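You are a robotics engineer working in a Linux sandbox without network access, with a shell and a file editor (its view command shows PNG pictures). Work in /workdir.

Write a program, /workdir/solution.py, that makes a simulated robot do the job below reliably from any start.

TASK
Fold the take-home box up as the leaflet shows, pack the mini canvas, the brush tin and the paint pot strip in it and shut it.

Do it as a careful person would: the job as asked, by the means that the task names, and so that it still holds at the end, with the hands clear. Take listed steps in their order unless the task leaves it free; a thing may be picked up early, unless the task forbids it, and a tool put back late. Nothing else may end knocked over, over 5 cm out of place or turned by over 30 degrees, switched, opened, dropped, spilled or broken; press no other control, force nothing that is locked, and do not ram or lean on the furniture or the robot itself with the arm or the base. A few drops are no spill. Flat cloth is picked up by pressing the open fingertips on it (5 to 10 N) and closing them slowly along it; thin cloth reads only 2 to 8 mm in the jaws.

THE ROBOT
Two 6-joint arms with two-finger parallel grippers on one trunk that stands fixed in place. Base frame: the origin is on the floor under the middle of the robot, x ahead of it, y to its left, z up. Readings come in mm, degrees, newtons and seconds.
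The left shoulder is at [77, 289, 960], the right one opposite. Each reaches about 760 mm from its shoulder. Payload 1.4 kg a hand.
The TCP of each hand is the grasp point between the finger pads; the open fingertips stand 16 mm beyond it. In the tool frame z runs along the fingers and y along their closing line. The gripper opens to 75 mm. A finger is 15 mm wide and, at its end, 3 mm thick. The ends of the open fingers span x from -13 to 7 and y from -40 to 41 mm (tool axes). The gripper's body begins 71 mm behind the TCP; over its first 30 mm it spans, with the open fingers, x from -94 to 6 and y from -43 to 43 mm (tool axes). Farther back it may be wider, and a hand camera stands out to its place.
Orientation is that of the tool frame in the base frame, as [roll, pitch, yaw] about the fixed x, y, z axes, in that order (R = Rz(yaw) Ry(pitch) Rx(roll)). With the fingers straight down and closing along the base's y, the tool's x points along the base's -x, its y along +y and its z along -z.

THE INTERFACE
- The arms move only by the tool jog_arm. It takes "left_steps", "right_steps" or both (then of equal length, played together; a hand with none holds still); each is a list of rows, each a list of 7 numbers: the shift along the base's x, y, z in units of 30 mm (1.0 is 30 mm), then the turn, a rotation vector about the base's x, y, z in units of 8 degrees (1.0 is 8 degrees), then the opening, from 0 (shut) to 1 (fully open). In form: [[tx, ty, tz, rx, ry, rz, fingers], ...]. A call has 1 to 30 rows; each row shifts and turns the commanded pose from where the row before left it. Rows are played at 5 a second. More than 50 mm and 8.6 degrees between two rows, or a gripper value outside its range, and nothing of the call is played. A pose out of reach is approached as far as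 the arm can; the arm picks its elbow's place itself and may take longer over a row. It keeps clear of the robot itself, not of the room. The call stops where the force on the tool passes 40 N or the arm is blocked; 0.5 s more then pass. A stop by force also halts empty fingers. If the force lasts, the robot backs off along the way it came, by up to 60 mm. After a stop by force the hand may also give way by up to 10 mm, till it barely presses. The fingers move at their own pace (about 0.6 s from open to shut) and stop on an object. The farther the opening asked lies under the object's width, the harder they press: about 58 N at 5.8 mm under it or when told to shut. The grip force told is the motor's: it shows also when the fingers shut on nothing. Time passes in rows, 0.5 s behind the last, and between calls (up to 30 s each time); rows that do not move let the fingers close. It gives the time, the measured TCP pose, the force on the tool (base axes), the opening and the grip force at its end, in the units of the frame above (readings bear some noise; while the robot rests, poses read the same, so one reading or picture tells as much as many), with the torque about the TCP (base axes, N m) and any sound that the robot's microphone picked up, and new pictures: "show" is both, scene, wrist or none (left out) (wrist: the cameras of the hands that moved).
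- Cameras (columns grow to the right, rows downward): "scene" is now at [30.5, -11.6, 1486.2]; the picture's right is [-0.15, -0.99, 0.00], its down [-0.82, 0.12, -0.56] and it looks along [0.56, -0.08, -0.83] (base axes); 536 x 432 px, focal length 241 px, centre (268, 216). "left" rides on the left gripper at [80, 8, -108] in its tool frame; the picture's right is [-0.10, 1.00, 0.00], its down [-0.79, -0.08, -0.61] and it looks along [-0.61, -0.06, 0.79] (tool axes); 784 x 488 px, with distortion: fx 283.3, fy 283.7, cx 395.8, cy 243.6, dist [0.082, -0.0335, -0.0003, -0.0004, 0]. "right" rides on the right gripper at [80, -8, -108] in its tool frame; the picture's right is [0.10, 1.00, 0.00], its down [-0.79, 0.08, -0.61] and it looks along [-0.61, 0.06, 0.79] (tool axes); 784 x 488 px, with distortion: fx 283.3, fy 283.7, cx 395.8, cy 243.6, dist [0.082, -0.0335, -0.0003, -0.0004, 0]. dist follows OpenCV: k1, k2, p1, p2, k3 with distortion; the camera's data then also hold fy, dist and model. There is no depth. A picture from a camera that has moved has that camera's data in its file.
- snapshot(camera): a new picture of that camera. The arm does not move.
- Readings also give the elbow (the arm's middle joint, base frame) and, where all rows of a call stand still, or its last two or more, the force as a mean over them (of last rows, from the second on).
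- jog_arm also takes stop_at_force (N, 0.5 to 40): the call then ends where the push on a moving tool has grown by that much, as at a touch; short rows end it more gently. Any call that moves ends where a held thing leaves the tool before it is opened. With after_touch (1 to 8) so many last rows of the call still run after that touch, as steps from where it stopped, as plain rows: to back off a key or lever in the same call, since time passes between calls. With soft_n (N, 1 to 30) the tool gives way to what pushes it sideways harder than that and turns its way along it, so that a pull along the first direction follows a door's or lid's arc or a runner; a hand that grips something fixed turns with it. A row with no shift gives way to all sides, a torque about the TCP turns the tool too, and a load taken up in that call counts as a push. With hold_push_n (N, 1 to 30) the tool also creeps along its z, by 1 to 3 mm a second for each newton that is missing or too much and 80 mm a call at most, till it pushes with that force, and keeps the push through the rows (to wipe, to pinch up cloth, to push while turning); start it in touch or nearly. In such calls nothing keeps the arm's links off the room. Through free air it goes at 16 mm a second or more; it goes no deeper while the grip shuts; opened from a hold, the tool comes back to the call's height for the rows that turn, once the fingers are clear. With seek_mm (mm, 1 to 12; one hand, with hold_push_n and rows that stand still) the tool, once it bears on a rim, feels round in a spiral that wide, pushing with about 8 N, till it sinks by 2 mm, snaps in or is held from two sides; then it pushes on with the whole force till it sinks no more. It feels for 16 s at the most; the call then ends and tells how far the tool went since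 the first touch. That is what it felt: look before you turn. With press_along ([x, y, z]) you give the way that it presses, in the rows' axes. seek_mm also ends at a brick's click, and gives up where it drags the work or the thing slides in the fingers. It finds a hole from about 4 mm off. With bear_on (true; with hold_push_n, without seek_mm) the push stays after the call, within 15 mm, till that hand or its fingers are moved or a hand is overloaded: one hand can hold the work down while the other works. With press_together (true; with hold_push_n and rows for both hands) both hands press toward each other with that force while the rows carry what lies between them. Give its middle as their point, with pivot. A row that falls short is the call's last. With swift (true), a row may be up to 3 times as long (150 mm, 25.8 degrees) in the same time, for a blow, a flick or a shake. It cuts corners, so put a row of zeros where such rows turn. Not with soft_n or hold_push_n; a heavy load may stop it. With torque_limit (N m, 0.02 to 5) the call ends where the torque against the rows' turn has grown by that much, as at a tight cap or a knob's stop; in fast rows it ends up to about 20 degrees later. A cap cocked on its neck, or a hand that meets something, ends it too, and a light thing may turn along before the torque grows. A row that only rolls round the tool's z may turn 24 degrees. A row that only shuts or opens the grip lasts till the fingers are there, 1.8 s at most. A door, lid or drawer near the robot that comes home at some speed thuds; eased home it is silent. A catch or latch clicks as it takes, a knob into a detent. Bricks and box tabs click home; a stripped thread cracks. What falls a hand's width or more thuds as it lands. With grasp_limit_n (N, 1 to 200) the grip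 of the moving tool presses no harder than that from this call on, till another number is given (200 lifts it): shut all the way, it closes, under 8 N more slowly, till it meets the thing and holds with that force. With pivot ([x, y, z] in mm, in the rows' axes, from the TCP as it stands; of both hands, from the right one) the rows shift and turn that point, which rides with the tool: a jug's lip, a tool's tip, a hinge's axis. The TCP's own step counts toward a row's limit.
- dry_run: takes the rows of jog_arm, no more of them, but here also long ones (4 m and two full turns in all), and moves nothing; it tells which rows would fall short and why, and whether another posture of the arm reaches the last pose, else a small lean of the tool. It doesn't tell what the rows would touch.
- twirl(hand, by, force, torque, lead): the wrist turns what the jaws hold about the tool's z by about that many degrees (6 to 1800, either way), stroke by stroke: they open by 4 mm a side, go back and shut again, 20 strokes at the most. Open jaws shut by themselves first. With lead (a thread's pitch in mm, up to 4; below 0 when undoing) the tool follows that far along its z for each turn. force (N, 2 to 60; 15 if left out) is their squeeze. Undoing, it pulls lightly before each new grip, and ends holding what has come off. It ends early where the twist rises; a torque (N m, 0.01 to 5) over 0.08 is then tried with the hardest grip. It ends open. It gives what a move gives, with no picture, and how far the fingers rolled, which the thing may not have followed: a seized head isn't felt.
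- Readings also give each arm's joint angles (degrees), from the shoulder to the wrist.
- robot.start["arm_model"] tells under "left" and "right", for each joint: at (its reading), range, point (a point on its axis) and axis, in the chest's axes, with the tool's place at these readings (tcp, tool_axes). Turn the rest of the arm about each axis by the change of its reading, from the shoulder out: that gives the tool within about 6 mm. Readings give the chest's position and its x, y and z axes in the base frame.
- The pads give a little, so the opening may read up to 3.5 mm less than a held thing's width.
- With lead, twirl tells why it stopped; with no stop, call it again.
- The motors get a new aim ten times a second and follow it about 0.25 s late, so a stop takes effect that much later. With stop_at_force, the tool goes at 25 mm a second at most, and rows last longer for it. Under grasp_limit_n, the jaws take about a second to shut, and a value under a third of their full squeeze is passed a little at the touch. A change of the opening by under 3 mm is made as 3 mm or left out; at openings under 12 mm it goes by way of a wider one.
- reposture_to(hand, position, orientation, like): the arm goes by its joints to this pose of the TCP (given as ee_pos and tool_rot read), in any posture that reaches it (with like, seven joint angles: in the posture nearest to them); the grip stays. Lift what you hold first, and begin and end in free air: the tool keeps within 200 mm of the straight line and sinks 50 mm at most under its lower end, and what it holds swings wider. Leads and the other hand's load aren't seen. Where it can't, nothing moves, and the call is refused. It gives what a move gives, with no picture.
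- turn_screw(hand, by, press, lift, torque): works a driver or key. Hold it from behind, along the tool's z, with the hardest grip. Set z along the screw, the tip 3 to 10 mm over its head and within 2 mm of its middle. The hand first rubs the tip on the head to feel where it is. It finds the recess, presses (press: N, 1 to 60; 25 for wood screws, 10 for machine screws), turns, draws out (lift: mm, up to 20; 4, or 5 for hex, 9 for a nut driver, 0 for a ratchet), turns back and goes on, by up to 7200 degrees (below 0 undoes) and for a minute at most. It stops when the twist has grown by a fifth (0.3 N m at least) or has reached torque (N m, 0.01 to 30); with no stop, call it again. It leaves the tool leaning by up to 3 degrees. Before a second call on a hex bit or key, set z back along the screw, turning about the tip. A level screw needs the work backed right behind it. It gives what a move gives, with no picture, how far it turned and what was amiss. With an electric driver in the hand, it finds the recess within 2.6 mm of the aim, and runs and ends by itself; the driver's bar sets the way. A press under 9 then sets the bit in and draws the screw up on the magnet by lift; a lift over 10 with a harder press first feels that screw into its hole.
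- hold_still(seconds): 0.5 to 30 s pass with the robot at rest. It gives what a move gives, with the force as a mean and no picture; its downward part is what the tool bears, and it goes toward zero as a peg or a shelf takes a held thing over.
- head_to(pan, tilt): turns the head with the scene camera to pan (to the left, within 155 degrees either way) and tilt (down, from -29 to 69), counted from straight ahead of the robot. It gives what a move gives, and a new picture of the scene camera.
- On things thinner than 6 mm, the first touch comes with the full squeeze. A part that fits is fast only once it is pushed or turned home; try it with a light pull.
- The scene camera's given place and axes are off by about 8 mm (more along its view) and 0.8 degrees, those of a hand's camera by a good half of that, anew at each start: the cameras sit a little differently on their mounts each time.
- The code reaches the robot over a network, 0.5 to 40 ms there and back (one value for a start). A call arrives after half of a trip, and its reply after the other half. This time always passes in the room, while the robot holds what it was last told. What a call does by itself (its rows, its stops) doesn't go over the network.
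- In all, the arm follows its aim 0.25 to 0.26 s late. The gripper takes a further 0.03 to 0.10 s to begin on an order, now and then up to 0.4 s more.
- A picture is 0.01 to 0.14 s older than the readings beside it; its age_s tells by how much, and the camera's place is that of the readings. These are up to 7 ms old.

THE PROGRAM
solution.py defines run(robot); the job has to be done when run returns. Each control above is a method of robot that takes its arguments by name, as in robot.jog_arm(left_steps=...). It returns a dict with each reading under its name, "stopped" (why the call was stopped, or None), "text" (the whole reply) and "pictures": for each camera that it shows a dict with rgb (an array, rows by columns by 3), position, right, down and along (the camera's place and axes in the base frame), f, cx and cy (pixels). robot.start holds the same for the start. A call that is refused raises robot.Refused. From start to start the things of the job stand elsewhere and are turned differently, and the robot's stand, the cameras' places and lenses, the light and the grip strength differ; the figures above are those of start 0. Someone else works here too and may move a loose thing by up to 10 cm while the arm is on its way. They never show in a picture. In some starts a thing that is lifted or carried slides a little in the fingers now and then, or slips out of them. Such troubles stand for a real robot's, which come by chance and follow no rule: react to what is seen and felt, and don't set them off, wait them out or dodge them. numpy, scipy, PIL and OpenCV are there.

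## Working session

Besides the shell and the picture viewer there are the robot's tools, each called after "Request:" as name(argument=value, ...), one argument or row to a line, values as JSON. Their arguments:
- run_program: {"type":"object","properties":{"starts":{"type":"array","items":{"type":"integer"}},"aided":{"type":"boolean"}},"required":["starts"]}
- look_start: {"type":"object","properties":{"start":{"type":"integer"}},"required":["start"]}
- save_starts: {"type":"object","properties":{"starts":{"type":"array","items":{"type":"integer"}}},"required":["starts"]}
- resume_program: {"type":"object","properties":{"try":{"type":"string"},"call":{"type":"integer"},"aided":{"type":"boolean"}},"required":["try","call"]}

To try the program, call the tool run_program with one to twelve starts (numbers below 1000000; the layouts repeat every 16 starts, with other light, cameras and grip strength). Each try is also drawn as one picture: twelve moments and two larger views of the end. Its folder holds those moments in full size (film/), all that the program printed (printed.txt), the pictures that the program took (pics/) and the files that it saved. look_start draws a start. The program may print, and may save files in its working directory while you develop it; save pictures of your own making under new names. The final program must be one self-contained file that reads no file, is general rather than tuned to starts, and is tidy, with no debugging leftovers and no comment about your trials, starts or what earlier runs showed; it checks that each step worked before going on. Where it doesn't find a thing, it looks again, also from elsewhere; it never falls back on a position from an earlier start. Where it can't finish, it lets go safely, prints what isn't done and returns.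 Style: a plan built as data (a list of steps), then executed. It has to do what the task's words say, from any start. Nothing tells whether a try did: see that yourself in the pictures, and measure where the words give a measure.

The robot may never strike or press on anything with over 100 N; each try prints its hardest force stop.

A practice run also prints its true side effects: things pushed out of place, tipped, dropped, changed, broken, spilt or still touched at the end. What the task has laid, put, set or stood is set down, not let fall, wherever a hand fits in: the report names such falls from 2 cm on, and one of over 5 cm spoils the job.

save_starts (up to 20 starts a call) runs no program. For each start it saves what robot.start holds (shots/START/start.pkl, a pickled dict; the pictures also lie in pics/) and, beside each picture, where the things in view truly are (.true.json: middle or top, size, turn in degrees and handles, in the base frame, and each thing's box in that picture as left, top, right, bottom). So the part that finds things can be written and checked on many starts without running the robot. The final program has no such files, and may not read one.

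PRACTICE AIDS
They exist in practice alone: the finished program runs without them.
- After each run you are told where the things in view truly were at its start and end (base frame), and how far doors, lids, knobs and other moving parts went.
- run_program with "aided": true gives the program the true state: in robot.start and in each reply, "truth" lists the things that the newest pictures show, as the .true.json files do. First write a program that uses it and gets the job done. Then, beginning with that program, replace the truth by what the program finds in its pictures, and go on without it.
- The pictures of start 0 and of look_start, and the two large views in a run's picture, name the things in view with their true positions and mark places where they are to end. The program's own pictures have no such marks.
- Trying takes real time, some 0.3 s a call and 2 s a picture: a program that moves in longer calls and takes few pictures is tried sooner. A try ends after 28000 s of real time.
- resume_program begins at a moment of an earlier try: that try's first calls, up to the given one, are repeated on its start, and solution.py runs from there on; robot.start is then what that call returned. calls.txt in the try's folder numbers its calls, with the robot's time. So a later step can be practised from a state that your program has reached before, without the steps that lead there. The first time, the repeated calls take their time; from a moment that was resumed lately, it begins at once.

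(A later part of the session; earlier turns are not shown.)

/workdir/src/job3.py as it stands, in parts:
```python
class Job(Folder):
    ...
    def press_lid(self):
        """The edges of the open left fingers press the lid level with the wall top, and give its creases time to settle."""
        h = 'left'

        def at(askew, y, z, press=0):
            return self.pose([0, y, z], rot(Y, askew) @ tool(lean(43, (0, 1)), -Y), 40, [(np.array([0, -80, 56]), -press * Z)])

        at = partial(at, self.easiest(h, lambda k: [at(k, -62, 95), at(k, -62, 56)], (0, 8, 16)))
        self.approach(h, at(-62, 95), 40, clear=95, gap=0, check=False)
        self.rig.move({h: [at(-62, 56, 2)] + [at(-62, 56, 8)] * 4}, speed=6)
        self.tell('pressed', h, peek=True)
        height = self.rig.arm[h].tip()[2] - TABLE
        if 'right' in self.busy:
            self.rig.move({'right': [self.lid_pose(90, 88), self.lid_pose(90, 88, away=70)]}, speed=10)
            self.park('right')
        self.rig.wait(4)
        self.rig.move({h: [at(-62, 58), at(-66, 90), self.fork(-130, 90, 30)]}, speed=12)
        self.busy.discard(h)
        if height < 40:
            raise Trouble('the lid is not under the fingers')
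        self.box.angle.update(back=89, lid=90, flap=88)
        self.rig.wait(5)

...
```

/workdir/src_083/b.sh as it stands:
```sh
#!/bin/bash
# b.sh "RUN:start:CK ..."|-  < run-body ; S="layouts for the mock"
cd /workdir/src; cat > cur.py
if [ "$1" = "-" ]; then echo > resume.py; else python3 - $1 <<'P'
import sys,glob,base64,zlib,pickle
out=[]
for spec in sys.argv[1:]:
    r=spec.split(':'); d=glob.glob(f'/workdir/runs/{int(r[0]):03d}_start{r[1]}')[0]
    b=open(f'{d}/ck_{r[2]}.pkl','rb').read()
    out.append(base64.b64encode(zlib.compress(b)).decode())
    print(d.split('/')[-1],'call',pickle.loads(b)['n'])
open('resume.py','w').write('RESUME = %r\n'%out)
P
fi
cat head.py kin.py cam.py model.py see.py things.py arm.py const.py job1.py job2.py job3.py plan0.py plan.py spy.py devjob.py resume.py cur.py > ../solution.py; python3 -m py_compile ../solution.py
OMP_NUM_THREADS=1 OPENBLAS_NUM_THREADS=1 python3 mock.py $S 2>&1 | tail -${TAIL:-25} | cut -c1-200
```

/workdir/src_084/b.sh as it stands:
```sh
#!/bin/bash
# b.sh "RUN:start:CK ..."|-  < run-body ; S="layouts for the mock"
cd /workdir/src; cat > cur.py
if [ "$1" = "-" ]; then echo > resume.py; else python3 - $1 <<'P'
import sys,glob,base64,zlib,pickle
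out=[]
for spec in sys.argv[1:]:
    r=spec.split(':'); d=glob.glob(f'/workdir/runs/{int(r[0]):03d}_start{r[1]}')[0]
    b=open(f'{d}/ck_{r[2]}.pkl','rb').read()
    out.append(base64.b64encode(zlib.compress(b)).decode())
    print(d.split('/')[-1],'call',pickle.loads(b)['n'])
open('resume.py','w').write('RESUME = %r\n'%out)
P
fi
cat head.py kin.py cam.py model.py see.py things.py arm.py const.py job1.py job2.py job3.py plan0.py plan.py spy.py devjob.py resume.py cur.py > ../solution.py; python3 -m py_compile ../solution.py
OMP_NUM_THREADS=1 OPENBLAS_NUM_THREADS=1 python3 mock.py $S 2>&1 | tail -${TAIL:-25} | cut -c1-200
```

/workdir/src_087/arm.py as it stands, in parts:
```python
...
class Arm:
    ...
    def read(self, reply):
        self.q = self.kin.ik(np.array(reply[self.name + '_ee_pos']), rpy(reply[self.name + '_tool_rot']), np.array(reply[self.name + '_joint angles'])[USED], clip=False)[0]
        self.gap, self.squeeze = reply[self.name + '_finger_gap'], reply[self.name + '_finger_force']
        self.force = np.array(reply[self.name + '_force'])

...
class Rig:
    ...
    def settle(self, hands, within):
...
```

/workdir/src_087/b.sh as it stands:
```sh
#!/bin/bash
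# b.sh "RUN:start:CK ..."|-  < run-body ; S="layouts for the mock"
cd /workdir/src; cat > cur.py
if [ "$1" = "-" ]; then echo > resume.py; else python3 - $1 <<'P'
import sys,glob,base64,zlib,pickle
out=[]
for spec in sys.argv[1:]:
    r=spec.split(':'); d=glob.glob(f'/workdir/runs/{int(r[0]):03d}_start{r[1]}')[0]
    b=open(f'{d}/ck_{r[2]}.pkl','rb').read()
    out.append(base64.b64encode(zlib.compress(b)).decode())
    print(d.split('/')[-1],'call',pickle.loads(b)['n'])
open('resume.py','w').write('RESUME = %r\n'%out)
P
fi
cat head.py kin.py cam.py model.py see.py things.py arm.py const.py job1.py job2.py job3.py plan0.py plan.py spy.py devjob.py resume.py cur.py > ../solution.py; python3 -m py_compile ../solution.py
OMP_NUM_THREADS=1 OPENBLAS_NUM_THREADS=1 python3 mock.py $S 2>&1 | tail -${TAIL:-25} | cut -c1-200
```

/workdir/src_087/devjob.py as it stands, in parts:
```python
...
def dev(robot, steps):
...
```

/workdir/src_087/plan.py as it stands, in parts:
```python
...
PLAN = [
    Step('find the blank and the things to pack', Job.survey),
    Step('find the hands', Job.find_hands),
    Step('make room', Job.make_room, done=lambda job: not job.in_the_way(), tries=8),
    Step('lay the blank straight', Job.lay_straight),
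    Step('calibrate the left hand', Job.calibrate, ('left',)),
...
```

```bash
cd /workdir/runs; cut -c1-200 088_start37/log.txt
```

```text
== swing_lid t=0
771 aim [295|80%] l 0.1,0.3,-0.2,0.9,1.7,0.1 sideN=90 sideF=89 fearN=90 fearF=90 bearN=93 bearF=93 front=90 top=81 inner=98 back=33 flap=64 wingN=98 wingF=98 box=385,-95,731,181,0
777 fork l 9,-87,44 e=-1,2,-2/-0,0,-0 F=2,-3,12 g=21.6/6 
780 aim [215|83%] r 0.0,0.5,0.0,0.3,1.0,-2.0 
786 over r -1,62,103 e=-1,-5,-1/-1,-0,0 F=3,-1,2 g=75.0/0 back=91 lid=40
789 L50 x=[-0.1  1.3  0.7] r 1,69,79 e=1,-2,0/-0,-0,0 F=-0,-0,0 g=75.0/0 lid=48
791 L59 x=[-0.1  1.3  0.7] r 1,66,71 e=1,-0,-0/-0,-0,-0 F=-0,1,4 g=75.0/0 lid=56
793 L67 x=[-0.1  1.4  1. ] r 0,64,61 e=0,0,-2/0,-0,0 F=-0,1,3 g=75.0/0 lid=65
== <function give_up at 0x7f4017b3be20> t=1251
799 eased l 11,-88,46 e=1,1,-0/-0,-0,-0 F=2,-4,10 g=20.7/3 back=48 lid=37 box=386,-99,731,181,0
807 look [516,330|90,79%] off=0.1,0.7,0.0 top:90/82 inner:90/97 wingF:93/98 
== shut_lid t=1279
809 aim [361|85%] l 0.0,-0.2,0.3,-1.0,1.9,-0.4 
815 fork l 8,-85,44 e=-2,4,-2/-0,1,-0 F=1,-4,11 g=21.0/5 box=386,-101,731,180,0
817 aim [57|66%] r 0.0,-0.0,0.2,1.2,0.9,-1.5 
822 over r 1,67,100 e=1,-1,-4/1,-0,0 F=-1,1,-1 g=75.0/0 back=86 lid=48
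826 L50 x=[-0.6  1.6  0.2] r 2,69,78 e=2,-2,-1/0,-0,0 F=0,-0,3 g=75.0/1 inner=97 back=84 lid=59
830 L59 x=[-0.2  1.1  2.1] r -1,70,67 e=-1,3,-4/1,0,-0 F=1,0,-1 g=75.0/0 back=90 lid=60
832 L67 x=[-0.2  0.8  1.9] r -1,66,63 e=-1,2,0/1,-0,-0 F=0,1,2 g=75.0/0 lid=64
CKPT l 832 836 ready l 9,-118,63 e=-1,0,-0/-0,0,0 F=3,-2,0 g=0.0/40 top=82 box=386,-99,731,181,0
840 swept x=[ 0.  -0.9  1. ] l 11,-71,61 e=1,2,-2/0,-0,0 F=3,-5,-1 g=0.0/39 flap=103
844 down x=[-0.1 -2.3  1.3] l 9,-74,44 e=-1,1,-3/0,-0,-0 F=0,0,4 g=0.0/40 lid=67 flap=97
846 L73 r -2,65,60 e=-2,3,0/1,-0,0 F=0,2,4 g=75.0/0 lid=69 flap=101
848 L78 r -2,66,63 e=-2,6,5/1,0,-0 F=1,2,7 g=75.0/0 
850 L82 r -2,68,50 e=-2,8,-5/3,0,-0 F=2,1,9 g=75.0/0 bearN=89 bearF=89 back=87 lid=87 flap=110
850 left l 9,-73,44 e=-1,2,-3/0,0,0 F=-1,-0,3 g=0.0/40 
852 out l 8,-111,86 e=-2,-1,1/0,0,0 F=-3,3,-1 g=0.0/40 lid=89 flap=90 box=385,-96,731,180,0
858 pressed l 4,-65,52 e=4,-2,-4/-1,-1,-0 F=1,-2,13 g=39.8/0 lid=94 flap=85
868 look [246,369,265|79,85,84%] off=-0.8,-3.2,-0.5 top:90/82 inner:90/97 wingF:93/98 
END [] t=1372
real 01:47:54 - 01:52:10
```

View /workdir/runs/088_start37/film.png

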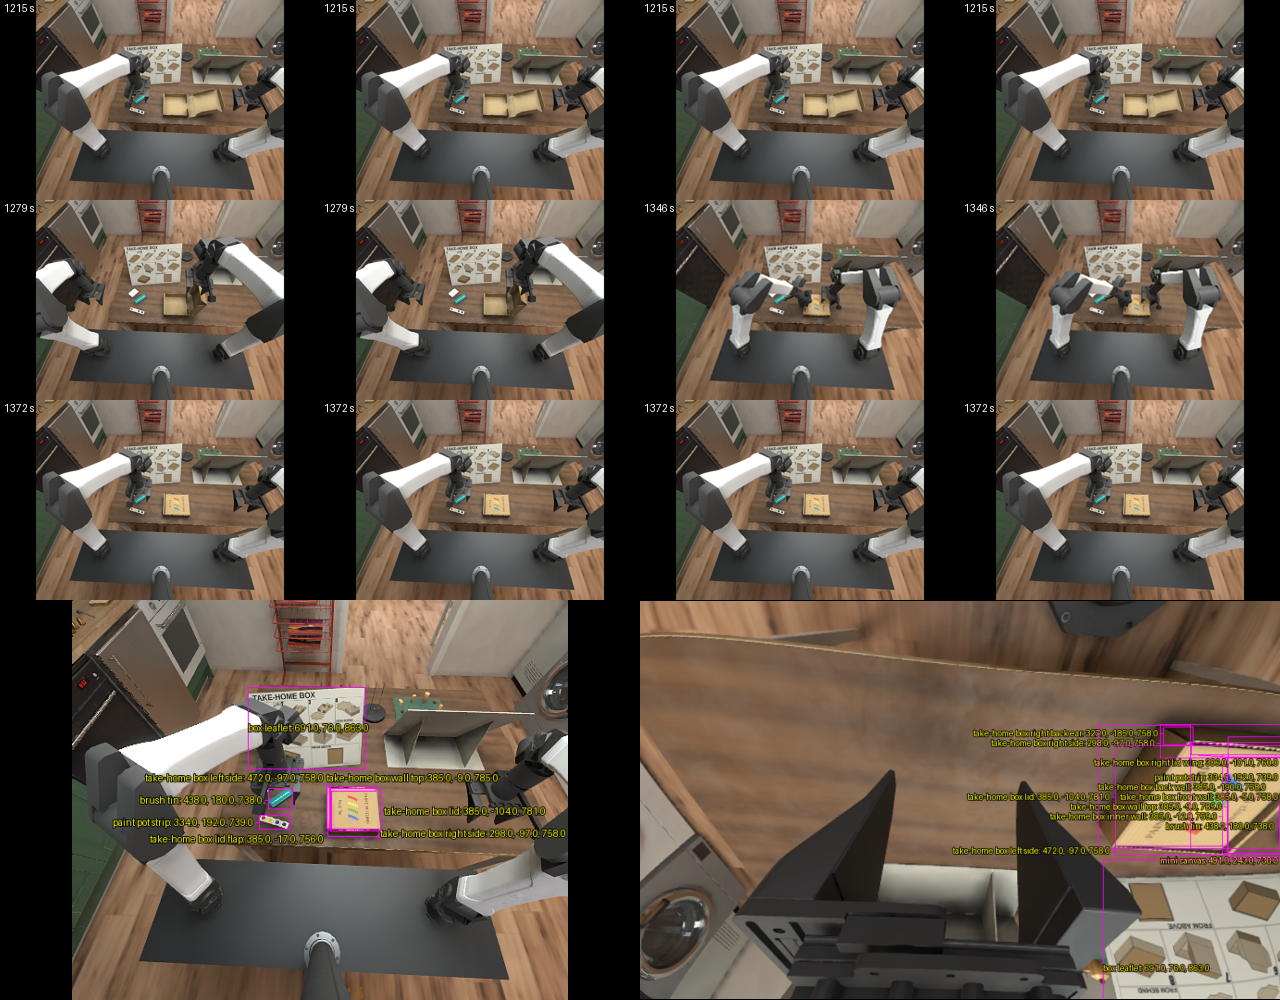

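Request:
save_starts(
  starts=[52,56,59,61,63],
)

```text
shots/52: start.pkl, pics/000_scene.true.json, pics/000_right.true.json, pics/000_left.true.json
shots/56: start.pkl, pics/000_scene.true.json, pics/000_right.true.json, pics/000_left.true.json
shots/59: start.pkl, pics/000_scene.true.json, pics/000_right.true.json, pics/000_left.true.json
shots/61: start.pkl, pics/000_scene.true.json, pics/000_right.true.json, pics/000_left.true.json
shots/63: start.pkl, pics/000_scene.true.json, pics/000_right.true.json, pics/000_left.true.json
```

```bash
cd /workdir/src; python3 - <<'E'
s=open('job3.py').read()
s=s.replace('"""The edges of the open left fingers press the lid level with the wall top, and give its creases time to settle."""','"""The open left fingers press the lid home, and give its creases time to settle."""')
open('job3.py','w').write(s)
E
cat > /tmp/body.py <<'E'
CAP = 2150
def run(robot):
    dev(robot, PLAN)
E
S="0 9" FAST=1 TAIL=8 ./b.sh - < /tmp/body.py; ls ../shots
```

```text
   shoved brush tin
mock 0: sim 1309s cpu 36.8s
mock 9: sim 1137s cpu 29.7s
0
1
10
11
12
13
14
15
2
3
4
5
52
56
59
6
61
63
7
8
9
```

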